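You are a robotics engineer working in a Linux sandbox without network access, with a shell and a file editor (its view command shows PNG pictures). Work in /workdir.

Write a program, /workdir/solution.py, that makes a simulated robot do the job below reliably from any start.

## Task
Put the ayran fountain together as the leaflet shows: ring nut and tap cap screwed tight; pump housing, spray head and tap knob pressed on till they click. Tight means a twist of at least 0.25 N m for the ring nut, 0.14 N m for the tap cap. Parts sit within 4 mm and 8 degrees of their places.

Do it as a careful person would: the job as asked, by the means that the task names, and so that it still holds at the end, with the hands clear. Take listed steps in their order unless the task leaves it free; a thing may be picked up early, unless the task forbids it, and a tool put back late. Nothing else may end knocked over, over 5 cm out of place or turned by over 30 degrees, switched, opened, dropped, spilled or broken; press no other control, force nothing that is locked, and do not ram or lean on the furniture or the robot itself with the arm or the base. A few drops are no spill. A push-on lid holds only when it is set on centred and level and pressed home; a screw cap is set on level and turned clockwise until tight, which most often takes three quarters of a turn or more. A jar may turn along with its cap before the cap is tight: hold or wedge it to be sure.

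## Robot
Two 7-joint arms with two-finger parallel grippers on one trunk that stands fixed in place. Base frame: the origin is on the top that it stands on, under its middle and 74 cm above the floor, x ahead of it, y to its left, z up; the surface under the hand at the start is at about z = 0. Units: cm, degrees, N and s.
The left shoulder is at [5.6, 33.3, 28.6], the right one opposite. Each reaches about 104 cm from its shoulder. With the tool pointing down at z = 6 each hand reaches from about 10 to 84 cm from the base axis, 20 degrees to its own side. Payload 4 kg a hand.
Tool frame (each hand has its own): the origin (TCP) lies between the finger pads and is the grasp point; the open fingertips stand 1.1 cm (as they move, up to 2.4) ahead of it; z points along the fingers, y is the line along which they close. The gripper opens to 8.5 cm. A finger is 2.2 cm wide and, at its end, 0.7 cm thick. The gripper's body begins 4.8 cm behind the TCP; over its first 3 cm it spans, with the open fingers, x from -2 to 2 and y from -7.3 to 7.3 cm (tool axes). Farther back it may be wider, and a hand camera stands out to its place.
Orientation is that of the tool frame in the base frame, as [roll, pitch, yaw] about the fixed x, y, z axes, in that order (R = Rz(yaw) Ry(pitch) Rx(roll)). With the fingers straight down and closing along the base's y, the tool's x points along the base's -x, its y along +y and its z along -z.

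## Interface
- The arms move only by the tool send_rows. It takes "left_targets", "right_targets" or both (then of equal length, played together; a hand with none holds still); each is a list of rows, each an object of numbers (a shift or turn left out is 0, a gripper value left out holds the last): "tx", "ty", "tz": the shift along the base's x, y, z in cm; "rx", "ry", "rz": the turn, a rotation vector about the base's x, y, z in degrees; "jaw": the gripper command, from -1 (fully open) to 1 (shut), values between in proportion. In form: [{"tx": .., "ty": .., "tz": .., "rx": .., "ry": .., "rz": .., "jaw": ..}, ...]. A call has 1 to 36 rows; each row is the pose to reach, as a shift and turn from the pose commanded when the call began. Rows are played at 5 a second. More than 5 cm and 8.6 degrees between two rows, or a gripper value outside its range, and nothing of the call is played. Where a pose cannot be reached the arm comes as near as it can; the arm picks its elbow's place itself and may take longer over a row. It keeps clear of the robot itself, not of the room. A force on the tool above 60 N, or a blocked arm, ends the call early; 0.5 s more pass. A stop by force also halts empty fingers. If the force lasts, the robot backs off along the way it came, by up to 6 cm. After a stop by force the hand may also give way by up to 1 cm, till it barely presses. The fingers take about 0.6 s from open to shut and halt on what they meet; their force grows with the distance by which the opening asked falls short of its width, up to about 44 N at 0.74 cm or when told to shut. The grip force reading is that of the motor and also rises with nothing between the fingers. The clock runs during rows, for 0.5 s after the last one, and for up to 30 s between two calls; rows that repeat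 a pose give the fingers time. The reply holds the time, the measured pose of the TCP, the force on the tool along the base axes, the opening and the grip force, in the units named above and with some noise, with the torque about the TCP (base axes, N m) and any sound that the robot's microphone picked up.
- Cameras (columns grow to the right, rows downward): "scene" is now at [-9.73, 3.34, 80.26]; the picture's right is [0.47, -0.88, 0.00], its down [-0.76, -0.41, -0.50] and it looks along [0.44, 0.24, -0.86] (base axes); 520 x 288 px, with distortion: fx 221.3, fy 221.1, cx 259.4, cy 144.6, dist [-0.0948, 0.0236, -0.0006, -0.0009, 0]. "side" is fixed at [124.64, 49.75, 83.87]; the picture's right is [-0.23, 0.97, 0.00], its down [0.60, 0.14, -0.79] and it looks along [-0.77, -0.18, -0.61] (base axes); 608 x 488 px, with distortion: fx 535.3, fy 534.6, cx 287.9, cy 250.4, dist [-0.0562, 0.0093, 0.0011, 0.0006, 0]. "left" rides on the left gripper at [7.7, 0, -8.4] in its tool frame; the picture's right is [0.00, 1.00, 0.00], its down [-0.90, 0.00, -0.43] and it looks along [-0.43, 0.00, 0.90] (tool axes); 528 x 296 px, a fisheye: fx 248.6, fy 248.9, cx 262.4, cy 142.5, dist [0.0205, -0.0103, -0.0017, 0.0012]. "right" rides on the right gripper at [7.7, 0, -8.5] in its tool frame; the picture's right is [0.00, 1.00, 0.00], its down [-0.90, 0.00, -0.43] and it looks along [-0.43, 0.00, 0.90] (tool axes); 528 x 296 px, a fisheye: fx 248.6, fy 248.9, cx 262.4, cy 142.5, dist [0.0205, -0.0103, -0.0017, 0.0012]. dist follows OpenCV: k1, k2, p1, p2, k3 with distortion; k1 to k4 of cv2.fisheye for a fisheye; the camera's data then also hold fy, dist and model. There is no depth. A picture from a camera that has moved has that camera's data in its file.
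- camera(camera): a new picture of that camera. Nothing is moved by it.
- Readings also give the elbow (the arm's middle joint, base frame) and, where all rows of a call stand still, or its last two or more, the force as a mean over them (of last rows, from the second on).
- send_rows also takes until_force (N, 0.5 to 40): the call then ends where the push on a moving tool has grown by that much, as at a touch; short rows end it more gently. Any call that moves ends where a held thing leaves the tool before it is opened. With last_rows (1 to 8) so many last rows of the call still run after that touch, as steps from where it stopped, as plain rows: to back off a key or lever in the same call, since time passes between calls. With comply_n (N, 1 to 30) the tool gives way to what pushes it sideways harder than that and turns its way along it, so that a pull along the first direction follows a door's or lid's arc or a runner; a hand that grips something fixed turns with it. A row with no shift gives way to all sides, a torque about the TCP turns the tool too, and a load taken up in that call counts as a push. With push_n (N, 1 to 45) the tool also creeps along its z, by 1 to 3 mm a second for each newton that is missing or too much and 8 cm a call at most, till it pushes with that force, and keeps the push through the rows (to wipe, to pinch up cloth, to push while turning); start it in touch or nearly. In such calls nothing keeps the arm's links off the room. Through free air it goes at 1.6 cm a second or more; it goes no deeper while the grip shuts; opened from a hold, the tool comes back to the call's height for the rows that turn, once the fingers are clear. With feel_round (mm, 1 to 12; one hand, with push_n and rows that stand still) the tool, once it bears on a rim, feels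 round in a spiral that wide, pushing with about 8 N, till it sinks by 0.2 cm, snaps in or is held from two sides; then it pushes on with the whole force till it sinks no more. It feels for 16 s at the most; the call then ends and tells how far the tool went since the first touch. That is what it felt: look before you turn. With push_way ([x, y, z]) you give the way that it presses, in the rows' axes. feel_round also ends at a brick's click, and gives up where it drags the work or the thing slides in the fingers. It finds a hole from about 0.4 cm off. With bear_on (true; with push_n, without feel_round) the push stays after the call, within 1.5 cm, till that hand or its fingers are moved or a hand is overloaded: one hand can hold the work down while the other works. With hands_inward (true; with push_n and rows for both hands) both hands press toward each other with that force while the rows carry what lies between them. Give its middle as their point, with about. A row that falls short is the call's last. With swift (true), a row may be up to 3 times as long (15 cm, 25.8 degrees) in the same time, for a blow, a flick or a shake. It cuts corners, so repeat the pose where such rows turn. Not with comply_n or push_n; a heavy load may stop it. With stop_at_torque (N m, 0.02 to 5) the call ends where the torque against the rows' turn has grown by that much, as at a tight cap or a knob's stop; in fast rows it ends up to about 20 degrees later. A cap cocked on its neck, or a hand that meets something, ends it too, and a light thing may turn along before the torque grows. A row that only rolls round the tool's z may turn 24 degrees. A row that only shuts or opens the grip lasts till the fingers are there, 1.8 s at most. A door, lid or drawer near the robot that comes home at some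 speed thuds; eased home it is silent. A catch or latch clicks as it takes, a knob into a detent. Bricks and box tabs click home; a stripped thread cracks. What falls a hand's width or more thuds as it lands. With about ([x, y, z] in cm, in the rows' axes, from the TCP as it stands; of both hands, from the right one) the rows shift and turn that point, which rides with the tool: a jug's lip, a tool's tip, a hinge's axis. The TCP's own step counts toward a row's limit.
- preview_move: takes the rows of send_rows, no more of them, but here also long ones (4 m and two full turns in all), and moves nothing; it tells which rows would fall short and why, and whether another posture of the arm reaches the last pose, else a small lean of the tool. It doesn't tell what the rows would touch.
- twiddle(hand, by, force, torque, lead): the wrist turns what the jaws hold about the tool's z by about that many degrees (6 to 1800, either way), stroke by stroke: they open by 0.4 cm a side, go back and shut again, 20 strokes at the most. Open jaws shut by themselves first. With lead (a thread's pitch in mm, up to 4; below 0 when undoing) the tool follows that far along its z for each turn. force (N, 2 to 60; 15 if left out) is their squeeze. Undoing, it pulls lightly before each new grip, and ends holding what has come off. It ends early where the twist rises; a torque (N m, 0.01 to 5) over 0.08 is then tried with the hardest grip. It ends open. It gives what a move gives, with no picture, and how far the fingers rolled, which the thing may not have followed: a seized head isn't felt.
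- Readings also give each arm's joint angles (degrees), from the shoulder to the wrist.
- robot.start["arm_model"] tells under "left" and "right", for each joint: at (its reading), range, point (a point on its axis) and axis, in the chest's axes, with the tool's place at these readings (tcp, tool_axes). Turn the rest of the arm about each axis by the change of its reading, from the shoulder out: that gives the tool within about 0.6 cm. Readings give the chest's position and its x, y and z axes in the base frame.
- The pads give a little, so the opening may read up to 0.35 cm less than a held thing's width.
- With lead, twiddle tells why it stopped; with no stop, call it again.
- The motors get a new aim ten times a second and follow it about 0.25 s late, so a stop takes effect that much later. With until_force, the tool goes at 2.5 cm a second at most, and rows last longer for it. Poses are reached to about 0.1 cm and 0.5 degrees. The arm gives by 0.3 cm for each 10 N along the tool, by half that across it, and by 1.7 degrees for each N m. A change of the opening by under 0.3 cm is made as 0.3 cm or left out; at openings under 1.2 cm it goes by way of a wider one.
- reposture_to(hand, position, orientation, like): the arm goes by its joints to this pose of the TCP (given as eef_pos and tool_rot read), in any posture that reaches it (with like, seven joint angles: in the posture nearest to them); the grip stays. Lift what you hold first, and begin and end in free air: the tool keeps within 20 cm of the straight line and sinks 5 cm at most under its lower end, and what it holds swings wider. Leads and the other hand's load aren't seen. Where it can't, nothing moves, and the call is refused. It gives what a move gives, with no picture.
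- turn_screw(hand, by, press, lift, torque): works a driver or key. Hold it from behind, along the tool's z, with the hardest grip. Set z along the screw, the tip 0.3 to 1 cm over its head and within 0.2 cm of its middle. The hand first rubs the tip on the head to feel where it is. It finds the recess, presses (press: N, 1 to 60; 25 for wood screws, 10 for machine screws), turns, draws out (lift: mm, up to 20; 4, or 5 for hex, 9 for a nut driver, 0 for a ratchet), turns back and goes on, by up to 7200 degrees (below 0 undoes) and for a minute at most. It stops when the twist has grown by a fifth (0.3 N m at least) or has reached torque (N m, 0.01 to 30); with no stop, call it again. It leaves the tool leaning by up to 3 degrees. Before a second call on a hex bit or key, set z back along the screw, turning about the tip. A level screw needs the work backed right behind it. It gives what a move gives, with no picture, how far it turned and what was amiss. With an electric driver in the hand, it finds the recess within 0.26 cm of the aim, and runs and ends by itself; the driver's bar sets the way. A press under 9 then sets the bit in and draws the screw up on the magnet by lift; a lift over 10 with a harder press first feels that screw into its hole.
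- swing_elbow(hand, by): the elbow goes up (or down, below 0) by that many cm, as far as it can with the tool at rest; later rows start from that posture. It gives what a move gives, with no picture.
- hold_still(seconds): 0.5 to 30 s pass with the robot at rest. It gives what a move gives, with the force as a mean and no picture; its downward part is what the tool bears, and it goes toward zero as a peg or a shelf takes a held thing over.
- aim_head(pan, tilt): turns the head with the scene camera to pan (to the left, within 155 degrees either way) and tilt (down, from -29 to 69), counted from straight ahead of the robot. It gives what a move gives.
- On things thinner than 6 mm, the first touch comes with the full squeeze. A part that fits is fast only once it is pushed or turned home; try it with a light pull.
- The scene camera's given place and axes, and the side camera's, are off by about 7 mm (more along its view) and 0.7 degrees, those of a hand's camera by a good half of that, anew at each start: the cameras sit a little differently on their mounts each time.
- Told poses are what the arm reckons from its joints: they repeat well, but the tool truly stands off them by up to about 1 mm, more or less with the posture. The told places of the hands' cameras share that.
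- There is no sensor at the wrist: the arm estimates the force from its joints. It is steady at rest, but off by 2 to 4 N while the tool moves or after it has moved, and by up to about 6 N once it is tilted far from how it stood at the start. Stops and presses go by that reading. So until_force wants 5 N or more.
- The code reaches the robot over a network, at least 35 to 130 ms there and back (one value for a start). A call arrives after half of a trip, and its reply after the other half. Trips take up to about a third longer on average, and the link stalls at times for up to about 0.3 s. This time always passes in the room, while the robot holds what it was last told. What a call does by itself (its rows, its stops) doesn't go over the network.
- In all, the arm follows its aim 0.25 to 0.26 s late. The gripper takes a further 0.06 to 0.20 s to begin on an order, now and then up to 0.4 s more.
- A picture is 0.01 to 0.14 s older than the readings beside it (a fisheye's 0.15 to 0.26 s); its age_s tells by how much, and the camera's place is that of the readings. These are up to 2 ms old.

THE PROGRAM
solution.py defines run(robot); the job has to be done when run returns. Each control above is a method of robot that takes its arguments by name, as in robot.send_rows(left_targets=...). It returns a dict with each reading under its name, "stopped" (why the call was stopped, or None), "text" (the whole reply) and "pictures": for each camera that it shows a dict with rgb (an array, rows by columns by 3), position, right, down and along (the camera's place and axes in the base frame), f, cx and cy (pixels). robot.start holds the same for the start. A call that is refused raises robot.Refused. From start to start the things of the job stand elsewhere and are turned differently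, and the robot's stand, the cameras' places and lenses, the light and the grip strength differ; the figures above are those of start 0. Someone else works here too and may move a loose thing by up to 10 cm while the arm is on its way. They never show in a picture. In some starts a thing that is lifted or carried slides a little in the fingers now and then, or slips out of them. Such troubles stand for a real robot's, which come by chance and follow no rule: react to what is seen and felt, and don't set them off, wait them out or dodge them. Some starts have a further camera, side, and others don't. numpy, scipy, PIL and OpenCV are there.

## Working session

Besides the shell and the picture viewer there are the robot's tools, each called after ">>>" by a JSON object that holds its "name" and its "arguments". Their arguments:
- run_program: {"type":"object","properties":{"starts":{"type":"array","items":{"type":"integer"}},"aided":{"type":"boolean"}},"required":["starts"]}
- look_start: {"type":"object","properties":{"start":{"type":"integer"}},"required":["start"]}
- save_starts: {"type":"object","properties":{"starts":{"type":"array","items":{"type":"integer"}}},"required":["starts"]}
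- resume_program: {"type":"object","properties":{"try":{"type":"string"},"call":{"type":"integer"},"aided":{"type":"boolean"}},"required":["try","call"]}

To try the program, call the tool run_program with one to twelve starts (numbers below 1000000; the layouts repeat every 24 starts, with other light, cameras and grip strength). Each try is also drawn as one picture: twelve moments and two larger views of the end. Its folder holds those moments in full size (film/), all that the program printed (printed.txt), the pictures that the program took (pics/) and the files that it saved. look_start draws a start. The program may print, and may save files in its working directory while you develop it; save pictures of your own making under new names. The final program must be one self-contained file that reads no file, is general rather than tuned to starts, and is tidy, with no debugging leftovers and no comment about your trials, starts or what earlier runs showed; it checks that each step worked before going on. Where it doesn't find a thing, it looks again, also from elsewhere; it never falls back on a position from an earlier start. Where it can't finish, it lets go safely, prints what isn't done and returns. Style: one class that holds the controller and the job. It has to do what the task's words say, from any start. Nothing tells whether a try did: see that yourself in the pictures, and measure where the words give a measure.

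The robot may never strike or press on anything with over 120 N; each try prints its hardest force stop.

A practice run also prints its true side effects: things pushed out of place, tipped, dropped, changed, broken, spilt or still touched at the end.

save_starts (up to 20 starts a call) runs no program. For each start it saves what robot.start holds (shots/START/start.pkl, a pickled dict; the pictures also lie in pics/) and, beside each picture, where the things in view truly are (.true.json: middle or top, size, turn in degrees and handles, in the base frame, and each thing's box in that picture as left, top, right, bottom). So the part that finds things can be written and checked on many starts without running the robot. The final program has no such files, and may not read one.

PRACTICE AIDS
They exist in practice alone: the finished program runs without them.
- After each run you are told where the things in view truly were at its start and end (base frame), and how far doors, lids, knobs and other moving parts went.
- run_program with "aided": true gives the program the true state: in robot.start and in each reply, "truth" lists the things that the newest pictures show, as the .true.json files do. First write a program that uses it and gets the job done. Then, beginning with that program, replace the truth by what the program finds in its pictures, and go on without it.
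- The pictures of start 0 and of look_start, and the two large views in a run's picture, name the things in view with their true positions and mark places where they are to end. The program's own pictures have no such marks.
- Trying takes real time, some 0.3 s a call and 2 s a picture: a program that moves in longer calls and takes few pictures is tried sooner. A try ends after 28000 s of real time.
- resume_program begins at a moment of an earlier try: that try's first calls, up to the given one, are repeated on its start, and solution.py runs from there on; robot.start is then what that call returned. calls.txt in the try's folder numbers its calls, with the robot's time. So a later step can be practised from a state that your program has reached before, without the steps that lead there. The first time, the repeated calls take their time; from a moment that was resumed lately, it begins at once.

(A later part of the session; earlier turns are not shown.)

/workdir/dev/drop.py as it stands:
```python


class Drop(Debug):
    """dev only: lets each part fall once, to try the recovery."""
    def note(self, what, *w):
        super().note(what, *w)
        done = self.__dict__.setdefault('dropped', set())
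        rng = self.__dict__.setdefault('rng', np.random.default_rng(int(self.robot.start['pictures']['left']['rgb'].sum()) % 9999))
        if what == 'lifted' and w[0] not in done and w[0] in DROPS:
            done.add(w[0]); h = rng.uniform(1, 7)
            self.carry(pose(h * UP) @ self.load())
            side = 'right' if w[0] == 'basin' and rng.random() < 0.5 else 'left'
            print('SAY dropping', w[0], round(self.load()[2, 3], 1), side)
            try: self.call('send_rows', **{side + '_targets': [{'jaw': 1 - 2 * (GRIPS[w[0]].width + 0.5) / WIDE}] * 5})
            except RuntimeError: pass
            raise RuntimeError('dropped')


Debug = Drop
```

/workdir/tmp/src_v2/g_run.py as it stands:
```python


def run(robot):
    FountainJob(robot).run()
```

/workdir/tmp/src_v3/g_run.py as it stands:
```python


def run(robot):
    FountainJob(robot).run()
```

```bash
cd /workdir && ls && ls src dev && wc -l src/* && cat dev/mk.sh && cat src/a_head* src/b_class*
```

```text
__pycache__
dev
pics
runs
shots
solution.py
src
start0
tmp
dev:
ba.py
base.py
blot.py
cam.py
data.py
debug.py
dif.py
dif2.py
dig.py
drop.py
dry.py
ed.py
h.py
inh2.py
inhand.py
ins.py
ins2.py
lie.py
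lie2.py
lm.py
meas.py
mk.sh
off.py
shp.py
srch.py
state.py
tune.py
v1.py
x1.py
x2.py
x3.py
x4.py
x5.py
xd.py
xg.py
xg.sh
xr.py
xr.sh
xs.sh

src:
a_head.py
b_class.py
c_vision.py
d_find.py
e_motion.py
f_job.py
g_run.py
  363 src/a_head.py
   19 src/b_class.py
  126 src/c_vision.py
  144 src/d_find.py
  108 src/e_motion.py
  460 src/f_job.py
    4 src/g_run.py
 1224 total
#!/bin/bash
cd /workdir
cat src/[a-f]_*.py > solution.py
if [ "$1" = final ]; then cat src/g_run.py >> solution.py; else cat dev/debug.py >> solution.py; fi
if [ "$1" = drop ]; then cat dev/drop.py >> solution.py; echo "DROPS = '$2'.split()" >> solution.py; fi
python -m py_compile solution.py && wc -l solution.py
"""Puts the ayran fountain together, guided by the camera on the left hand.

Lengths are in cm, angles in degrees. A pose is a 4 x 4 matrix. A thing's own frame has its origin
in the middle of its foot, z up and x the way it faces. A hand's frame has its origin at the TCP,
z up along the arm and its camera towards -x. A stance is a pose as [x, y, z, yaw, pitch, roll].
"""
from collections import namedtuple
from functools import cache
from itertools import islice, product
from types import SimpleNamespace

import cv2
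import numpy as np
from scipy.optimize import least_squares
from scipy.spatial.transform import Rotation

UP = np.array([0.0, 0.0, 1.0])
SIDES = {'left': 1, 'right': -1}
SHOULDER, UPPER_ARM, FOREARM, WRIST = np.array([6.0, 33.0, 28.6]), 42.1, 31.4, 30.95
WIDE, FINGER = 8.5, 2.2
PARKED = (48, -30, 44), -120  # where the right hand waits
CLEAR = 15.0  # the height at which the hands cross the table, in case something has been moved
ATTEMPTS = 8

# Shapes are made of upright solids. "edges" names the lines that a picture shows of a solid:
# t and b the edges of its top and bottom, r its rims and s its sides where they are part of the
# shape's contour; with f they count only from afar.
Solid = namedtuple('Solid', 'z0 z1 r0 r1 wall x y half_x half_y edges')


def drum(z0, z1, r0, r1=None, wall=0.0, at=(0.0, 0.0), edges='trs'):
    return Solid(z0, z1, r0, r0 if r1 is None else r1, wall, *at, 0.0, 0.0, edges)


def box(z0, z1, size, wall=0.0, at=(0.0, 0.0), edges='t'):
    return Solid(z0, z1, 0.0, 0.0, wall, *at, size[0] / 2, size[1] / 2, edges)


TAP = TRAY_SEAT = 14.8
SHAPES = {
    'fountain': [box(0, 1.2, (28, 19), at=(4.5, 0)), box(1.2, 2.0, (6.6, 10), wall=0.4, at=(TRAY_SEAT, 0), edges=''),
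                 box(11.5, 13, (3.8, 3), at=(10.5, 0), edges=''), box(13, 16.55, (1.3, 3), at=(11.75, 0), edges=''),
                 drum(1.2, 13.2, 8.9, edges=''), drum(13.2, 13.6, 7.36, edges='t'), drum(13.2, 14.25, 8.57, wall=1.21, edges='t'),
                 drum(13.5, 16.6, 2.3, edges=''), drum(16.6, 16.85, 2.3, 2.1, edges='t'), drum(16.85, 18.7, 0.3, edges='')],
    'block': [box(0, 2.7, (5, 11))],
    'tray': [box(0, 0.3, (5.6, 9), edges='b'), box(0, 2.2, (5.6, 9), wall=0.3)],
    'grid': [box(0, 0.4, (4.5, 7.3), edges='tf'), box(0, 0.4, (4.5, 8.1), edges='b'),
             *[box(0, 2, (4.5, 0.4), at=(0, y), edges='ts') for y in (-3.85, 3.85)]],
    'gasket': [drum(0, 0.75, 2.88, wall=0.43)],
    'basin': [drum(0, 0.15, 7.5, wall=5.05, edges='t'), box(0.5, 2, (5.5, 1.4), at=(11, 0), edges=''),
              *[box(4.6, 5.6, (3.9, 2.6), at=(0, y)) for y in (-11.5, 11.5)],
              drum(0, 5.7, 1.2, wall=0.47, at=(TAP, 0)), drum(0, 6, 7.7, 10.65, wall=0.38, edges='t')],
    'nut': [drum(0, 1.45, 2.9, wall=0.51)],
    'impeller': [drum(0, 0.3, 1.9, edges='tbrs'), drum(0.3, 1.65, 0.72, wall=0.42, edges='t')],
    'housing': [drum(0, 3.0, 2.7, wall=0.45, edges='brs'), drum(2.6, 3.0, 2.7, edges='t'), drum(3.0, 5.25, 1.25, wall=0.42)],
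    'riser': [drum(3.6, 4.0, 1.3), drum(0, 10.5, 0.8, wall=0.2)],
    'dish': [drum(0, 0.3, 3.3, edges='t'), drum(0, 1.4, 3.4, 4.58, wall=0.3), drum(0.3, 3.35, 1.3, wall=0.48)],
    'head': [drum(0, 1.2, 1.2, wall=0.37, edges='brs'), drum(1.2, 1.95, 2.0, edges='tbrs'), drum(1.95, 2.7, 2.0, 0.8, edges='rs')],
    'piston': [drum(0, 3.2, 0.7), drum(3.2, 8.2, 0.4)],
    'cap': [drum(0, 1.55, 1.59, wall=0.33, edges='brs'), drum(1.25, 1.55, 1.59, wall=1.13, edges='tb')],
    'knob': [drum(0, 1.8, 1.15, 1.2, wall=0.68, edges='brs'), drum(1.8, 2.1, 1.2, 1.0, edges='rs'), drum(2.1, 2.4, 1.0, 0.6, edges='rs')],
}
ROBOT = [drum(0, 12, 5), drum(12, 80, 2.5), *[drum(*size, at=(6, y)) for size in ((0, 22, 5.2), (22, 36, 7)) for y in (-33, 33)]]
LEAFLET = [Solid(0, 27, 10, 0, 0, -45, 65, 30, 25, '')]  # the room kept free for it behind the hindmost part
# After how many degrees a thing looks the same again, and the step in which its turn is searched for.
TURNS = {'fountain': (360, 3), 'basin': (360, 4), 'block': (180, 6), 'tray': (180, 6), 'grid': (180, 6)}

# A thing seen from above: a ring of its colour at a height, from "hole" to "inner", and none of it beyond "outer".
Blot = namedtuple('Blot', 'colour height hole inner outer')
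BLOTS = {
    'fountain': Blot('dark', 14.2, 7.4, 8.5, 9.0), 'basin': Blot('copper', 4.0, 0, 9.0, 11.5),
    'block': Blot('wood', 2.0, 0, 2.6, 6.2), 'tray': Blot('blue', 1.2, 0, 2.8, 5.3),
    'dish': Blot('copper', 1.0, 0, 4.0, 5.0), 'gasket': Blot('red', 0.4, 2.3, 3.0, 3.3),
    'impeller': Blot('blue', 0.5, 0, 1.7, 2.3), 'housing': Blot('white', 2.8, 0, 2.3, 3.6),
    'cap': Blot('gold', 1.0, 0, 1.5, 2.0), 'head': Blot('gold', 1.7, 0, 1.8, 2.4),
    'nut': Blot('dark', 0.75, 2.2, 3.0, 3.4), 'knob': Blot('dark', 1.2, 0, 1.1, 1.7),
    'grid': Blot('striped', 0.4, 0, 2.2, 4.9), 'riser': Blot('shiny', 1.2, 0, 1.5, 5.5), 'piston': Blot('white', 0.7, 0, 1.2, 4.4),
}
HUES = {'red': (4, 14), 'copper': (45, 8), 'wood': (62, 6), 'gold': (84, 12), 'blue': (225, 20)}

# How a part is taken: the fingertips' height over its foot, how far off its middle they pinch a wall,
# the opening beforehand, the width then held, and how far the hand may lean.
Grip = namedtuple('Grip', 'height aside opening width lean')
GRIPS = {
    'tray': Grip(1.5, 4.35, 1.8, 0.3, 25), 'grid': Grip(0.9, 3.87, 1.8, 0.4, 25), 'gasket': Grip(0.2, 2.54, 2.0, 0.65, 0),
    'basin': Grip(3.4, 11.9, 6.0, 4.0, 0), 'nut': Grip(0.35, 0, 7.2, 5.88, 16), 'impeller': Grip(0.12, 0, 5.2, 3.77, 24),
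    'housing': Grip(3.2, 0, 4.2, 2.47, 25), 'riser': Grip(7.6, 0, 3.2, 1.61, 40), 'dish': Grip(1.3, 0, 4.0, 2.57, 30),
    'head': Grip(0.7, 0, 5.4, 4.0, 40), 'piston': Grip(6.0, 0, 2.4, 0.84, 40), 'cap': Grip(0.3, 0, 4.6, 3.19, 0),
    'knob': Grip(0.4, 0, 3.8, 2.4, 15),
}
# The leaflet's steps: what a part goes onto, and its foot's height where it meets that, where the hand
# leaves it, and where it is home. Fingertips that far apart then feel for it at that height over its foot.
Step = namedtuple('Step', 'onto entry rest home apart felt')
STEPS = {
    'tray': Step('fountain', 2.0, 1.2, 1.2, None, None), 'grid': Step('tray', 3.4, 2.6, 2.6, None, None),
    'gasket': Step('fountain', 16.85, 16.65, 13.5, 5.0, 0.75), 'basin': Step('fountain', 18.7, 14.3, 14.3, None, None),
    'nut': Step('fountain', 16.85, 15.3, 14.7, 5.0, 1.5), 'impeller': Step('fountain', 18.7, 16.9, 16.9, 1.0, 1.65),
    'housing': Step('fountain', 18.7, 16.45, 16.3, 3.2, 3.0), 'riser': Step('housing', 21.55, 19.35, 19.35, 0.5, 10.5),
    'dish': Step('riser', 29.85, 23.35, 23.35, 2.0, 3.35), 'head': Step('riser', 29.85, 29.3, 28.6, 0.5, 2.7),
    'piston': Step('basin', 20.05, 19.7, 14.9, 0.0, 8.15), 'cap': Step('piston', 23.05, 19.4, 18.9, 1.6, 1.6),
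    'knob': Step('piston', 23.05, 22.05, 21.9, 0.0, 2.35),
}
# A part that has fallen: the tilt at which it lies on its side, its width then, and the places along it where it is taken.
Fall = namedtuple('Fall', 'tilt width places')
FALLS = {
    'tray': Fall(90, 5.6, (1.1,)), 'grid': Fall(90, 4.55, (0.6,)), 'nut': Fall(90, 5.88, (0.75,)),
    'impeller': Fall(103, 3.77, (0.4,)), 'housing': Fall(90, 5.4, (1.5,)), 'riser': Fall(94, 1.61, (5.8, 7.5, 9.2)),
    'head': Fall(90, 4.0, (1.5,)), 'piston': Fall(90, 0.84, (5.2, 7.0)), 'cap': Fall(90, 3.19, (0.8,)), 'knob': Fall(90, 2.4, (1.0,)),
}
RODS = ('riser', 'piston')  # they stand only in the drying block
AHEAD = {'tray': TRAY_SEAT, 'piston': TAP}  # how far ahead of the middle of what it goes onto a part sits
SCREWS = {'nut': (0.5, 30, 1.0), 'cap': (0.3, 25, 1.67)}  # twist in N m, squeeze in N, pitch in mm
CLICKS = ('housing', 'head', 'knob')
PUSHES, CLICK_PUSHES = (12, 14, 20, 30, 40), (25, 33, 40, 40)

# Rounds of [x, y, yaw] from which the left hand looks over the table.
SURVEYS = (((35, 76, -90), (35, 48, -90), (35, 22, -90), (35, -10, -90), (35, -8, -270), (35, 18, -270), (35, 44, -270), (35, 62, -270)),
           ((24, 78, -180), (42, 70, -180), (50, 45, -180), (30, 50, -180), (48, 15, -180), (24, 8, -180), (30, -14, -180)))
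CELL = 0.4
TABLE = np.stack(np.meshgrid(np.arange(-6, 66, CELL), np.arange(-46, 100, CELL), [0.0]), -1)[:, :, 0]


def heading(angle):
    angle = np.radians(angle)
    return np.stack([np.cos(angle), np.sin(angle), 0 * angle], -1)


def pose(position=(0, 0, 0), yaw=0.0, pitch=0.0, roll=0.0):
    """A pose, or a stack of them where any of the arguments is a list."""
    turns = np.stack(np.broadcast_arrays(yaw, pitch, roll), -1)
    result = np.tile(np.eye(4), np.broadcast_shapes(turns.shape[:-1], np.shape(position)[:-1]) + (1, 1))
    result[..., :3, :3] = Rotation.from_euler('ZYX', turns, degrees=True).as_matrix()
    result[..., :3, 3] = position
    return result


HOLES = pose([(0, 2.8, 0.5), (0, -2.8, 0.5)])  # where rods stand in the drying block


def angles(frame):
    return Rotation.from_matrix(frame[:3, :3]).as_euler('ZYX', degrees=True)


def into_base(frame, points):
    return np.asarray(points) @ frame[:3, :3].T + frame[:3, 3]


def into_frame(frame, points):
    return (np.asarray(points) - frame[:3, 3]) @ frame[:3, :3]


def tip_reach(width):
    """How far the fingertips stand ahead of the TCP at this opening."""
    return np.sqrt(5.75 ** 2 - (width / 2 - 0.565) ** 2) - 3.3


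def hand_spheres(width):
    """Rows of [x, y, z, radius] that cover a hand at this opening."""
    tip, pad = -tip_reach(width), width / 2
    finger = [(x, pad + 0.35, tip + z, 0.38) for x in (-0.75, 0, 0.75) for z in (0.38, 1.0, 1.6, 2.2)]
    finger += [(x, pad + 0.9, tip + z, 0.45) for x in (-0.4, 0.4) for z in (1.1, 2.0)]
    finger += [(x, pad + y, tip + z, r) for x in (-0.6, 0.6) for y, z, r in ((0.6, 3.1, 0.65), (1.0, 4.0, 0.9))]
    finger += [(x, y, z, r) for x in (-0.7, 0.7)
               for y, z, r in ((pad + 1.9, tip + 5.3, 1.3), (pad / 2 + 3.6, tip / 2 + 6.4, 1.4), (5.4, 8.2, 1.5))]
    body = [(0, y, 7.2, 2.4) for y in (-2, 2)] + [(0, 0, 11.5, 4.2), (-8.3, 0, 9.7, 2), (-6, 0, 13, 2.5), (3.5, 0, 10.3, 2.4)]
    body += [(0, 0, z, 4.8) for z in (15, 19, 23, 27, 31)]
    return np.array(finger + [(x, -y, z, r) for x, y, z, r in finger] + body)


def gap(solids, points):
    """Distance from points, in a shape's own frame, to that shape; below 0 inside it."""
    nearest = np.full(points.shape[:-1], np.inf)
    for s in solids:
        x, y, z = abs(points[..., 0] - s.x) - s.half_x, abs(points[..., 1] - s.y) - s.half_y, points[..., 2]
        side = np.hypot(np.maximum(x, 0), np.maximum(y, 0)) + np.minimum(np.maximum(x, y), 0)
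        side -= np.interp(z, (s.z0, s.z1), (s.r0, s.r1))
        if s.wall:
            side = np.maximum(side, -side - s.wall)
        over = np.maximum(s.z0 - z, z - s.z1)
        nearest = np.minimum(nearest, np.hypot(np.maximum(side, 0), np.maximum(over, 0)) + np.minimum(np.maximum(side, over), 0))
    return nearest


def line(start, end, spacing):
    """Rows of [point, tangent] along a straight edge."""
    step = np.subtract(end, start)
    length = np.linalg.norm(step)
    count = max(int(length / spacing), 1)
    return np.c_[start + np.outer((np.arange(count) + 0.5) / count, step), np.tile(step / length, (count, 1))]


def corners(s, z, inset=0.0):
    return [s.x, s.y, z] + np.array([(1, 1, 0), (-1, 1, 0), (-1, -1, 0), (1, -1, 0)]) * [s.half_x - inset, s.half_y - inset, 0]


def rim(s, z, inset, spacing):
    """Rows of [point, tangent] round a solid at a height, that far inside its skin."""
    if s.half_x:
        ends = corners(s, z, inset)
        return np.vstack([line(ends[i - 1], ends[i], spacing) for i in range(4)])
    radius = np.interp(z, (s.z0, s.z1), (s.r0, s.r1)) - inset
    turn = np.linspace(0, 360, int(np.clip(2 * np.pi * radius / spacing, 12, 96)), endpoint=False)
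    return np.c_[[s.x, s.y, z] + radius * heading(turn), heading(turn + 90)]


def sides(s, eye):
    """The ends of the upright lines along which an eye may see a solid end."""
    if s.half_x:
        return zip(corners(s, s.z0), corners(s, s.z1))
    away = eye[:2] - (s.x, s.y)
    grazing = (s.r0 - (s.r0 - s.r1) / (s.z1 - s.z0) * (eye[2] - s.z0)) / (np.linalg.norm(away) + 1e-6)
    if abs(grazing) >= 1:
        return []
    outward = heading(np.degrees(np.arctan2(away[1], away[0]) + np.arccos(grazing) * np.array([-1, 1])))
    return zip([s.x, s.y, s.z0] + s.r0 * outward, [s.x, s.y, s.z1] + s.r1 * outward)


def outline(solids, eye, spacing):
    """Rows of [point, tangent] along the edges that an eye sees of a shape, in its own frame."""
    creases, contours = [np.empty((0, 6))], [np.empty((0, 6))]
    for s in solids:
        if 'f' in s.edges and spacing < 0.4:
            continue
        underside = 'b' in s.edges and eye[2] < s.z0
        for inset in {0.0, s.wall}:
            if 't' in s.edges:
                creases.append(rim(s, s.z1, inset, spacing))
            if underside:
                creases.append(rim(s, s.z0, inset, spacing))
            if 'r' in s.edges:
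                contours += [rim(s, z, inset, spacing) for z in [s.z0] * (not underside) + [s.z1] * ('t' not in s.edges)]
        if 's' in s.edges:
            contours += [line(foot, top, 1.5 * spacing) for foot, top in sides(s, eye)]
    creases, contours = np.vstack(creases), np.vstack(contours)
    contours = contours[unhidden(solids, contours[:, :3], 2 * contours[:, :3] - eye)]
    edges = np.vstack([creases, contours])
    return edges[unhidden(solids, edges[:, :3], eye)]


def unhidden(solids, points, eye):
    """Whether the sight from each point to the eye is free of a shape."""
    rays = eye - points
    rays = rays / np.linalg.norm(rays, axis=-1, keepdims=True)
    steps = np.linspace(0.25, 4.5, 36) ** 2
    return gap(solids, points[:, None] + rays[:, None] * steps[:, None]).min(-1) > -0.012


@cache
def skin(name):
    """Points spread over a thing's outside."""
    return np.vstack([rim(s, z, 0, 2.5)[:, :3] for s in SHAPES[name] for z in np.linspace(s.z0, s.z1, 2 + int((s.z1 - s.z0) / 3))])


def resting(name, tilt):
    """The pose of a thing that lies at this tilt on the table, with its middle over the origin and its top towards x."""
    frame = pose(pitch=tilt) @ pose(yaw=90)
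    x, _, z = into_base(frame, skin(name)).T
    return pose((-(x.min() + x.max()) / 2, 0, -z.min())) @ frame


def rests_of(name):
    """The tilts at which a thing can rest on the table by itself."""
    if name in RODS:
        return (FALLS[name].tilt,)
    return (0, FALLS[name].tilt, 180) if name in FALLS else (0,)


def tilt_of(frame):
    return np.degrees(np.arccos(np.clip(frame[2, 2], -1, 1)))


def top_of(name, frame):
    return into_base(frame, skin(name))[:, 2].max()


def apart(frame, other):
    return np.linalg.norm((frame - other)[:3, 3])


def spot_of(name, frame):
    """The point under the middle of a thing that stands or lies."""
    return (frame @ np.linalg.inv(resting(name, tilt_of(frame))))[:3, 3]


def righting_holds(name, tilt, aim):
    """Poses of a hand, in a fallen part's frame, in which it can take the part at one tilt and leave it at another."""
    fall, rests, holds = FALLS[name], (resting(name, tilt), resting(name, aim)), []
    reach = tip_reach(fall.width)
    for place, way, lean in product(fall.places, (1, -1), (-10, 0, 5, 9, 13, 20)):
        hand = pose(into_base(rests[0], place * UP), 90 - 90 * way, lean + way * (tilt - aim) / 2)
        hold = np.linalg.inv(rests[0]) @ hand @ pose((reach - 0.9) * UP)
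        for rest in rests:
            lowest = into_base(rest @ hold, [(x, 0, -reach) for x in (-FINGER / 2, FINGER / 2)])[:, 2].min()
            hold = pose(max(0.15 - lowest, 0) * rest[2, :3]) @ hold
        holds.append(hold)
    return np.array(holds)


def joints(hands, side):
    """The arm's joint angles, with the elbow up, at poses of its hand."""
    sign = SIDES[side]
    x, y, z = (hands[..., :3, 3] + WRIST * hands[..., :3, 2] - SHOULDER * [1, sign, 1]).T
    bend = np.arccos(np.clip((x * x + y * y + z * z - UPPER_ARM ** 2 - FOREARM ** 2) / (2 * UPPER_ARM * FOREARM), -1, 1))
    lift = np.arctan2(np.hypot(x, y), z) - np.arctan2(FOREARM * np.sin(bend), UPPER_ARM + FOREARM * np.cos(bend))
    swing, lift, bend = np.degrees([np.arctan2(y, x), lift, bend])
    wrist = np.linalg.inv(pose(yaw=swing, pitch=lift + bend)) @ hands @ pose(pitch=180)
    roll, tilt, twist = Rotation.from_matrix(wrist[..., :3, :3]).as_euler('ZYZ', degrees=True).T
    return np.stack([-sign * swing, lift, 0 * lift, bend, sign * roll, tilt, sign * (twist % 360 - 180)], -1)


def strain(hands, side):
    """How far poses of a hand take its arm towards the joints' limits; 0 where it is at ease."""
    swing, lift, _, bend, roll, tilt, twist = joints(hands, side).T
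    elbow = SHOULDER[0] + UPPER_ARM * np.sin(np.radians(lift)) * np.cos(np.radians(swing))
    beyond = np.array([25 - bend, bend - 136, abs(roll) - 100, 20 - tilt, tilt - 106, abs(twist) - 145, -4 - elbow])
    return (np.maximum(beyond / 6, 0) ** 2).sum(0)


def stance(hand, side, arm=None):
    """A hand's pose as a stance whose yaw tells how far the wrist is wound."""
    arm = joints(hand, side) if arm is None else arm
    yaw, pitch, roll = angles(hand)
    wound = -SIDES[side] * (arm[0] + arm[6]) - 180
    return np.r_[hand[:3, 3], yaw + 360 * round((wound - yaw) / 360), pitch, roll]


def backed(place, distance):
    """A stance drawn back along its own z."""
    return place + np.r_[distance * pose((0, 0, 0), *place[3:])[:3, 2], 0, 0, 0]


def arc(start, end, bulge, side):
    """Stances along which the wrist swings round the shoulder, farther out by a share on the way."""
    shares = np.linspace(0, 1, 25)
    places = start + np.outer(shares, end - start)
    wrists = places[:, :3] + WRIST * pose((0, 0, 0), *places[:, 3:].T)[:, :3, 2] - SHOULDER * [1, SIDES[side], 1]
    straight = wrists[:, 0] + 1j * wrists[:, 1]
    detour = straight[0] * (straight[-1] / straight[0]) ** shares * (1 + bulge * np.sin(np.pi * shares)) - straight
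    places[:, :2] += np.c_[detour.real, detour.imag]
    return places


def paced(legs, step):
    """Poses along legs of stances, no more than step cm and 8 degrees apart."""
    places = []
    for leg in map(np.array, legs):
        change = np.diff(leg, axis=0)
        effort = np.maximum(np.linalg.norm(change[:, :3], axis=1) / step, np.linalg.norm(change[:, 3:], axis=1) / 8)
        effort = np.r_[0, np.cumsum(effort + 1e-9)]
        marks = np.linspace(0, effort[-1], 1 + int(np.ceil(effort[-1])))[1:]
        places.append(np.transpose([np.interp(marks, effort, column) for column in leg.T]))
    places = np.vstack(places)
    return pose(places[:, :3], *places[:, 3:].T)


def sample(image, pixels):
    pixels = pixels.astype(np.float32)
    return cv2.remap(image, pixels[..., 0], pixels[..., 1], cv2.INTER_LINEAR)


def ramp(value, zero, one):
    return np.clip((value - zero) / (one - zero), 0, 1)



class FountainJob:
    """The controller and the job. A step that fails raises a RuntimeError that says what went wrong."""

    def __init__(self, robot):
        self.robot = robot
        self.now = robot.start    # the latest readings
        self.heard = ''           # the sounds since the last part was taken
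        self.mount = np.eye(4)    # how the left camera sits off its told place
        self.table = np.zeros(3)  # the table's colour, as in a view's light
        self.things = {}          # name: pose, of all that is not in the hand
        self.homes = []           # the points of the table at which the parts stood at the start
        self.hindmost = 0.0       # the x of the hindmost thing at the start
        self.placed = []          # the parts that are on the fountain
        self.held = None          # the gripped part: name, grip, the pose it came from, the hands' poses there, its pose in the left hand
        self.dice = np.random.default_rng(0)  # varies the choice among equally good grips on a fallen part
        self.unsure = False       # whether something has gone wrong since things were last seen
```

```bash
cd /workdir && cat src/c_vision*
```

```text
    # ------------------------------------------------------------------ pictures

    def view_of(self, picture, hand, width):
        view = SimpleNamespace(hand=hand, camera=np.eye(4), lens=picture['dist'],
                               focal=np.array([picture['f'], picture['fy']]), middle=np.array([picture['cx'], picture['cy']]))
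        view.camera[:3] = np.transpose([picture['right'], picture['down'], picture['along'], picture['position']])
        rgb = cv2.GaussianBlur(picture['rgb'].astype(np.float32), (0, 0), 0.5) + 8
        view.light = np.log(rgb)
        level = cv2.GaussianBlur(rgb.mean(2, keepdims=True), (0, 0), 5)[..., None] + 8
        dx, dy = (cv2.Sobel(rgb, cv2.CV_32F, *order, scale=1 / 8) / level for order in ((1, 0), (0, 1)))
        view.slopes = np.dstack([(dx * dx).mean(2), (dx * dy).mean(2), (dy * dy).mean(2)])
        rows, columns = np.indices(view.light.shape[:2])
        view.free = (np.hypot(columns - view.middle[0], rows - view.middle[1]) < 255).astype(np.float32)
        view.free[[0, 1, -2, -1]] = 0
        spheres = hand_spheres(width)
        spheres = spheres[spheres[:, 2] < 6]
        centres = into_base(hand, spheres[:, :3])
        sizes = view.focal[0] * spheres[:, 3] / np.linalg.norm(centres - self.eye(view), axis=1)
        for pixel, size in zip(self.project(view, centres), sizes):
            cv2.circle(view.free, tuple(int(p) for p in pixel), int(size) + 3, 0, -1)
        return view

    def eye(self, view):
        return (view.camera @ self.mount)[:3, 3]

    def project(self, view, points, mount=None):
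        """The fisheye picture's pixels of points in the base frame."""
        seen = into_frame(view.camera @ (self.mount if mount is None else mount), points)
        aside = np.hypot(seen[..., 0], seen[..., 1]) + 1e-9
        angle = np.arctan2(aside, seen[..., 2])
        spread = angle * np.polyval([*view.lens[3::-1], 1], np.minimum(angle, 1.3) ** 2) / aside
        return seen[..., :2] * spread[..., None] * view.focal + view.middle

    def edges_in(self, view, name, frame, solids=None):
        """A thing's edges that a view should show: points in its own frame, pixels, and normals in the picture."""
        eye = into_frame(frame, self.eye(view))
        solids = solids or SHAPES[name]
        edges = outline(solids, eye, np.linalg.norm(eye - solids[-1].z1 * UP) / 70)
        points = into_base(frame, edges[:, :3])
        pixels = self.project(view, points)
        keep = sample(view.free, pixels[None])[0] > 0.9 if len(edges) else np.zeros(0, bool)
        for other, place in [*self.things.items(), *([(self.held.name, view.hand @ self.held.grasp)] if self.held else [])]:
            if other != name and keep.any() and gap(SHAPES[other], into_frame(place, points)).min() < 12:
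                keep[keep] = unhidden(SHAPES[other], into_frame(place, points[keep]), into_frame(place, self.eye(view)))
        along = self.project(view, into_base(frame, edges[:, :3] + 0.01 * edges[:, 3:])) - pixels
        normals = along[:, ::-1] * [1, -1] / (np.linalg.norm(along, axis=1, keepdims=True) + 1e-9)
        return edges[keep, :3], pixels[keep], normals[keep]

    @staticmethod
    def contrast(view, pixels, normals):
        """How strongly the picture changes along the normals, and across them."""
        xx, xy, yy = np.moveaxis(sample(view.slopes, pixels), -1, 0)
        x, y = normals[..., 0], normals[..., 1]
        along = np.maximum(xx * x * x + 2 * xy * x * y + yy * y * y, 0)
        return np.sqrt(along), np.sqrt(np.maximum(xx + yy - along, 0))

    def best_shift(self, view, pixels, normals, roam):
        """The shift, of up to roam pixels, that lays expected edges best on the picture's, and how well."""
        steps = np.linspace(-roam, roam, 2 * min(int(roam), 12) + 1)
        shifts = np.stack(np.meshgrid(steps, steps), -1).reshape(-1, 2)
        along, across = self.contrast(view, pixels[:, None] + shifts, normals[:, None])
        clear = np.maximum(along - across - 0.006, 0)
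        scores = (clear / (clear + 0.04)).sum(0) / (len(pixels) + 10) * (1 - 0.1 * (shifts ** 2).sum(1) / roam ** 2)
        return shifts[scores.argmax()], scores.max()

    def nearest_edges(self, view, pixels, normals, reach):
        """For each expected edge point, how far along its normal the picture has an edge, and how clearly."""
        offsets = np.arange(-reach - 1, reach + 1.1, 0.5)
        along, across = self.contrast(view, pixels[:, None] + normals[:, None] * offsets[:, None], normals[:, None])
        before, here, after = along[:, :-2], along[:, 1:-1], along[:, 2:]
        clear = np.maximum(here - across[:, 1:-1] - 0.006, 0)
        peaks = ((here >= before) & (here > after)) * clear / (clear + 0.025)
        best = np.arange(len(pixels)), (peaks * np.exp(-0.5 * (offsets[1:-1] / reach) ** 2)).argmax(1)
        nudge = (before - after)[best] / np.minimum((before - 2 * here + after)[best], -1e-9) / 4
        return offsets[1:-1][best[1]] + np.clip(nudge, -0.5, 0.5), peaks[best]

    def fit(self, name, views, placing, slack, roam=0.0, solids=None):
        """Lays a thing's edges on those in the views, which may be off by roam cm at first.

        placing(x, view) gives the thing's pose and the camera's mount for the unknowns x, which are expected
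        to lie within slack of 0. Returns x and the share of the thing's edges that the views bear out.
        """
        x, slack, support = np.zeros(len(slack)), np.array(slack, float), 0.0
        for reach in (3.0, 2.5, 1.5, 1.5):
            matches = []
            for view in views:
                frame, mount = placing(x, view)
                points, _, normals = self.edges_in(view, name, frame, solids)
                if len(points) < 8:
                    continue
                pixels = self.project(view, into_base(frame, points), mount)
                if roam:
                    scale = view.focal[0] / np.linalg.norm(self.eye(view) - into_base(frame, points.mean(0)))
                    pixels += self.best_shift(view, pixels, normals, roam * scale)[0]
                offsets, weights = self.nearest_edges(view, pixels, normals, reach)
                matches.append((view, points, normals, (pixels * normals).sum(1) + offsets, weights))
            if not matches:
                return x, 0.0

            def misses(trial):
                return np.concatenate([(self.project(view, into_base(frame, points), mount) * normals).sum(1) - found
                                       for view, points, normals, found, _ in matches for frame, mount in [placing(trial, view)]])

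            weights = np.concatenate([match[-1] for match in matches])
            x = least_squares(lambda trial: np.r_[misses(trial) * weights, 0.3 * trial / slack], x, x_scale=slack,
                              loss='soft_l1' if roam else 'cauchy', f_scale=reach / 4, max_nfev=10).x
            support, roam = np.mean(ramp(weights, 0.1, 0.4) * ramp(abs(misses(x)), 1.6, 0.8)), 0.0
        return x, support

    def settle(self, name, frame, views, roam=1.0, solids=None):
        """Where, near this pose and at its height, a thing stands in the views, and how well they bear it out."""
        def moved(x):
            return pose([x[0], x[1], 0]) @ frame @ pose(yaw=x[2] * (name in TURNS))
        x, support = self.fit(name, views, lambda x, view: (moved(x), self.mount), (2, 2, 10), roam, solids)
        return moved(x), support

    def calibrate(self, views):
        """Finds how the camera sits on the hand, and the fountain's place, from views all round the fountain."""
        fountain, mount = self.things['fountain'], self.mount

        def placing(x, view=None):
            return fountain @ pose([x[0], x[1], 0], x[2]), mount @ pose(x[3:6], *x[6:])
        x, support = self.fit('fountain', views, placing, (2, 2, 5, 0.5, 0.5, 0.5, 0.5, 0.5, 0.5), roam=1.6)
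        self.things['fountain'], self.mount = placing(x)
        return support
```

```bash
cd /workdir && cat src/d_find*
```

```text
    # ------------------------------------------------------------------ finding things

    def learn_table_colour(self, views):
        points = TABLE[40:-50:5, 45:-55:5]
        lights = np.vstack([sample(view.light, pixels)[sample(view.free, pixels) > 0.9]
                            for view in views for pixels in [self.project(view, points)]])
        self.table = np.median(lights, 0)

    def likeness(self, view, colour):
        """How much each pixel looks like a colour, from 0 to 1."""
        light = view.light - self.table
        value, red, yellow = light.max(2), light[..., 0] - light[..., 1], light[..., 1] - light[..., 2]
        chroma = np.hypot(red, yellow)
        if colour in HUES:
            hue, leeway = HUES[colour]
            off = abs((np.degrees(np.arctan2(yellow, red)) - hue + 180) % 360 - 180)
            return ramp(chroma, 0.15, 0.33) * ramp(off, leeway + 6, leeway)
        if colour == 'striped':
            busy = cv2.blur(np.sqrt(view.slopes[..., 0] + view.slopes[..., 2]), (3, 3))
            return ramp(chroma, 0.3, 0.15) * ramp(cv2.morphologyEx(busy, cv2.MORPH_OPEN, np.ones((9, 9))), 0.012, 0.04)
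        if colour == 'shiny':
            return ramp(chroma, 0.35, 0.2) * ramp(cv2.morphologyEx(light.mean(2), cv2.MORPH_TOPHAT, np.ones((7, 7))), 0.1, 0.35)
        return ramp(chroma, 0.35, 0.2) * (ramp(value, 0.2, 0.55) if colour == 'white' else ramp(value, 0.15, -0.6))

    def spots(self, name, views):
        """Places at a thing's level that have its colour and size, the likeliest first, with their scores."""
        blot, places = BLOTS[name], TABLE + (STEPS[name].home if name in self.placed else 0) * UP
        reach = int((blot.outer + 1.2) / CELL)
        radius = CELL * np.hypot(*np.mgrid[-reach:reach + 1, -reach:reach + 1])
        inside = (radius >= blot.hole) & (radius <= blot.inner)
        around = (radius < blot.hole - 0.4) | ((radius >= blot.outer) & (radius <= blot.outer + 1.2))
        total, weight = 0.0, 0.0
        for view in views:
            points = places + blot.height * UP
            pixels, rays = self.project(view, points), self.eye(view) - points
            free = sample(view.free, pixels)
            match = sample(self.likeness(view, blot.colour), pixels) * free
            (seen_in, seen_around), (hits_in, hits_around) = (
                [cv2.filter2D(image, -1, mask / mask.sum()) for mask in (inside, around)] for image in (free, match))
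            worth = (seen_in > 0.6) * (seen_around > 0.3) * (rays[..., 2] / np.linalg.norm(rays, axis=-1)) ** 6
            total += worth * (hits_in / (seen_in + 0.02) - hits_around / (seen_around + 0.02))
            weight += worth
        scores = total / (weight + 0.02)
        peaks = np.argwhere((scores == cv2.dilate(scores, np.ones((9, 9)))) & (scores > 0.12) & (TABLE[..., 0] > self.hindmost - 10))
        return sorted(((places[row, column], scores[row, column]) for row, column in peaks), key=lambda spot: -spot[1])

    def best_views(self, name, frame, views, count):
        """The views that show most of a thing, and from near."""
        def worth(view):
            ray = self.eye(view) - frame[:3, 3]
            edges = outline(SHAPES[name], into_frame(frame, self.eye(view)), np.linalg.norm(ray) / 70)
            return len(self.edges_in(view, name, frame)[0]) / (len(edges) + 1) * (ray[2] / np.linalg.norm(ray)) ** 2
        rated = sorted(((worth(view), index) for index, view in enumerate(views)), reverse=True)
        return [views[index] for rating, index in rated[:count] if rating > 0.2]

    def lie(self, name, spot, views, tilts):
        """The pose near a spot, at any turn and about one of these tilts, that the views bear out best, and how well."""
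        roam, rests = 2.5 if name in RODS else 1.0, rests_of(name)

        def placed(x):
            return pose(spot + [x[0], x[1], 0], x[2]) @ resting(name, x[3])

        def match(x):
            return sum(self.best_shift(view, pixels, normals, roam * view.focal[0] / np.linalg.norm(self.eye(view) - spot))[1]
                       for view in views[:2] for _, pixels, normals in [self.edges_in(view, name, placed(x))] if len(pixels))

        def refined(x):
            for shift in (roam + 0.5, 0.3):
                free = np.array([1, 1, 1, x[3] not in rests])
                change, support = self.fit(name, views, lambda d, view: (placed(x + d * free), self.mount), (2, 2, 10, 10), shift)
                x = x + change * free
                x[3] = next((rest for rest in rests if abs(x[3] - rest) < 6), np.clip(x[3], 0, 180))
            return (support - 0.4) * sum(len(self.edges_in(view, name, placed(x))[0]) for view in views), placed(x), support
        fits = []
        for tilt in tilts:
            yaws = range(0, *(TURNS.get(name, (1, 1)) if tilt % 180 == 0 else (360, 5 if name in RODS else 20)))
            fits += map(refined, sorted((np.array([0, 0, yaw, tilt]) for yaw in yaws), key=match)[-3 if tilt % 180 else -1:])
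        self.note('      lie', [(round(tilt_of(fit[1])), round(float(fit[2]), 2), round(fit[0])) for fit in sorted(fits, key=lambda f: f[0])[:-5:-1]])
        return max(fits, key=lambda fit: fit[0])[1:]

    def search(self, name, views, last=None):
        """The poses at which the views seem to show a thing, the likeliest first.

        A lost thing is likelier near the point where it was last, and may have fallen over or lean on another.
        """
        lost = last is not None
        spots = [(score / (1 + np.linalg.norm(spot - last) / 20) if lost else score, spot) for spot, score in self.spots(name, views)
                 if self.room(spot + np.outer((0.5, 3, 5), UP), self.group(name)).min() > (0.2 if lost else 0.7 * BLOTS[name].inner)]
        spots, found = sorted(spots, key=lambda entry: -entry[0])[:8 if lost else 16], []
        for (score, spot), (next_score, _) in zip(spots, [*spots[1:], (0.04 if lost else 0.12, None)]):
            shown = self.best_views(name, pose(spot), views, 3)
            frame, support = self.lie(name, spot, shown, rests_of(name) if lost else (0,)) if shown else (None, 0.0)
            self.note('   cand', name, spot[:2].round(1), round(score, 2), round(support, 2))
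            if support > (0.2 if lost else 0.35):
                found = sorted([*found, (score * support, frame)], key=lambda entry: entry[0])
            while found and found[-1][0] > next_score:
                yield found.pop()[1]

    def room(self, points, skip=()):
        """The distance from points to the robot's stand or the nearest of the known things."""
        gaps = [gap(SHAPES[name], into_frame(frame, points)) for name, frame in self.things.items() if name not in skip]
        return np.min([gap(ROBOT, points), *gaps], 0)

    def landmark(self):
        """The thing that shows best where the fountain stands."""
        return 'basin' if 'basin' in self.placed else 'fountain'

    def group(self, name):
        """A thing and all that moves with it."""
        if name == self.landmark():
            return 'fountain', *self.placed
        return name, *(rod for rod in RODS if name == 'block' and rod in self.things and rod not in self.placed)

    def enter(self, name, frame):
        """Notes where a thing is now, with all that moves with it."""
        shift = frame @ np.linalg.inv(self.things.setdefault(name, frame))
        self.things.update({other: shift @ self.things[other] for other in self.group(name)})

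    def stock_block(self, views):
        """Places the riser and the piston, which is the white one, in the drying block's holes."""
        holes = self.things['block'] @ HOLES
        stems = holes[:, None, :3, 3] + np.outer(np.linspace(3, 7.5, 10), UP)
        whiteness = sum((sample(self.likeness(view, 'white'), pixels) * sample(view.free, pixels)).mean(1)
                        for view in self.best_views('block', self.things['block'], views, 4) for pixels in [self.project(view, stems)])
        self.note('   whiteness', whiteness)
        for name, hole in zip(RODS, holes[np.argsort(whiteness)]):
            if name not in self.placed:
                self.things[name] = hole

    def find(self, names, views):
        """Enters those of these things that the views show upright on the table, and returns the others."""
        missing = []
        for name in names:
            frame = next(self.search(name, views), None)
            if frame is None:
                missing.append(name)
                continue
            self.enter(name, frame)
            if name == 'block':
                self.stock_block(views)
        return missing

    def note(self, *words):
        pass
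```

```bash
cd /workdir && cat src/e_motion.py
```

```text
    # ------------------------------------------------------------------ moving

    def call(self, control, **arguments):
        reply = getattr(self.robot, control)(**arguments)
        self.now = {**self.now, **reply}
        self.heard += str(reply.get('heard', ''))
        if 'left the tool' in (reply['stopped'] or ''):
            raise RuntimeError('it slipped out of the fingers')
        return reply

    def hand(self, side='left'):
        return pose(self.now[f'{side}_eef_pos'], *self.now[f'{side}_tool_rot'][::-1]) @ pose(pitch=180)

    def here(self, side='left'):
        return stance(self.hand(side), side, self.now[f'{side}_joint angles'])

    def look(self):
        picture = self.call('camera', camera='left')['pictures']['left']
        return self.view_of(picture, self.hand(), self.now['left_width'])

    @staticmethod
    def rows(start, frames, width=None):
        turns = Rotation.from_matrix(frames[:, :3, :3] @ start[:3, :3].T).as_rotvec(degrees=True)
        jaw = {} if width is None else {'jaw': 1 - 2 * width / WIDE}
        return [dict(zip(('tx', 'ty', 'tz', 'rx', 'ry', 'rz'), row), **jaw)
                for row in np.c_[frames[:, :3, 3] - start[:3, 3], turns].tolist()]

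    def follow(self, frames, side='left', width=None, touch=None):
        """Takes a hand through poses. With touch (N) it stops at that push and returns True."""
        options, size = ({'until_force': touch}, 36) if touch else ({}, 20)
        frames = frames if touch else np.concatenate([frames, frames[[-1, -1]]])
        for piece in np.array_split(frames, -(-len(frames) // size)):
            stopped = self.call('send_rows', **{f'{side}_targets': self.rows(self.hand(side), piece, width)}, **options)['stopped']
            if stopped and touch:
                return True
            if stopped or apart(self.hand(side), piece[-1]) > 1.5:
                raise RuntimeError(f'the {side} hand did not get where it was sent')
        return False

    def glide(self, goal, step=2.0, side='left', **options):
        """Moves a hand in a straight line, by step cm a row."""
        return self.follow(paced([[self.here(side), stance(goal, side)]], step), side, **options)

    def set_jaws(self, width, sides=('left',)):
        self.call('send_rows', **{f'{side}_targets': [{'jaw': max(1 - 2 * width / WIDE, -1)}] * 4 for side in sides})

    def gaps(self, hands, spheres, skip=()):
        """For each pose of a hand, the distance from each of its spheres to what stands around."""
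        points = spheres[:, :3] @ hands[:, :3, :3].transpose(0, 2, 1) + hands[:, None, :3, 3]
        table = np.where(spheres[:, 3] > 0.5, points[..., 2], np.inf)  # fingertips and loads may come down to it
        return np.min([self.room(points, skip), gap(LEAFLET, points - [self.hindmost, 0, 0]), table], 0) - spheres[:, 3]

    @staticmethod
    def bulk(width, name=None, grasp=None):
        """The spheres that cover a hand and the part that it holds."""
        load = into_base(grasp, skin(name)) if name else np.empty((0, 3))
        return np.vstack([hand_spheres(width), np.c_[load, np.zeros(len(load))]])

    def awkwardness(self, hands, spheres, side='left', skip=(), backs=(0, 3, 7, 12)):
        """How hard each pose is to come to along the hand's z, for what stands around and for the joints."""
        crowding = [np.exp(-self.gaps(hands @ pose(back * UP), spheres, skip) / 0.35).sum(1) for back in backs]
        return np.sum(crowding, 0) + strain(hands, side) + strain(hands @ pose(backs[-1] * UP), side) + (joints(hands, side)[:, 6] / 400) ** 2

    def travel(self, goal, side='left', width=None):
        """Takes a hand to a pose by the shortest way that keeps well clear of everything."""
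        start, end = self.here(side), stance(goal, side)
        spheres = self.bulk(max(width or 0, self.now[f'{side}_width']), *(self.held.name, self.held.grasp) if self.held else ())
        far, ways = np.linalg.norm((end - start)[:2]) > 6, []
        for leave, arrive, bulge in product((0, 4, 9, 15, 22, 30), (0, 4, 9, 15, 22, 30), (0, 0.35)):
            middle = arc(backed(start, leave), backed(end, arrive), bulge, side)
            legs = [[start, middle[0]]] * (leave > 0) + [middle] + [[middle[-1], end]] * (arrive > 0)
            lows = [into_base(pose(place[:3], *place[3:]), spheres[:, :3])[:, 2].min() for place in middle[[0, -1]]]
            hands = paced(legs, 1.5)
            ways.append((len(hands) + 3 * far * np.maximum(CLEAR - np.array(lows), 0).sum(), hands, legs))
        best, best_cost = None, np.inf
        for cost, hands, legs in sorted(ways, key=lambda way: way[0]):
            if cost >= best_cost:
                break
            cost += (100 * np.exp(-self.gaps(hands, spheres).min(1) / 0.6) + 5 * strain(hands, side)).sum()
            if cost < best_cost:
                best, best_cost = legs, cost
        self.note('travel', side, end.round(1), 'cost', round(best_cost), 'gap', self.gaps(paced(best, 1.5), spheres).min().round(1))
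        self.follow(paced(best, 3.0 if self.held else 4.5), side, width)
        if abs(self.now[f'{side}_joint angles'][2]) > 20 and self.gaps(goal[None], spheres).min() > 3:
            self.raise_elbow(goal, side)

    def raise_elbow(self, goal, side):
        """Brings the elbow, which drifts aside on long ways, back up."""
        try:
            self.call('reposture_to', hand=side, position=goal[:3, 3].tolist(), like=joints(goal, side).tolist(),
                      orientation=angles(goal @ pose(pitch=180))[::-1].tolist())
        except self.robot.Refused:
            return
        self.glide(goal, side=side)

    def look_from(self, goal, width=None):
        self.travel(goal, width=width)
        return self.look()

    def tour(self, hands):
        """The views from those of these poses that the left hand can take with ease."""
        easy = self.awkwardness(np.array(hands), hand_spheres(WIDE), backs=(0,)) < 2
        return [self.look_from(hand, WIDE) for hand in np.array(hands)[easy]]

    def overlook(self, points):
        """The views from high over the table at these rows of [x, y, yaw]."""
        return self.tour([pose((x, y, 36), yaw) for x, y, yaw in points])
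```

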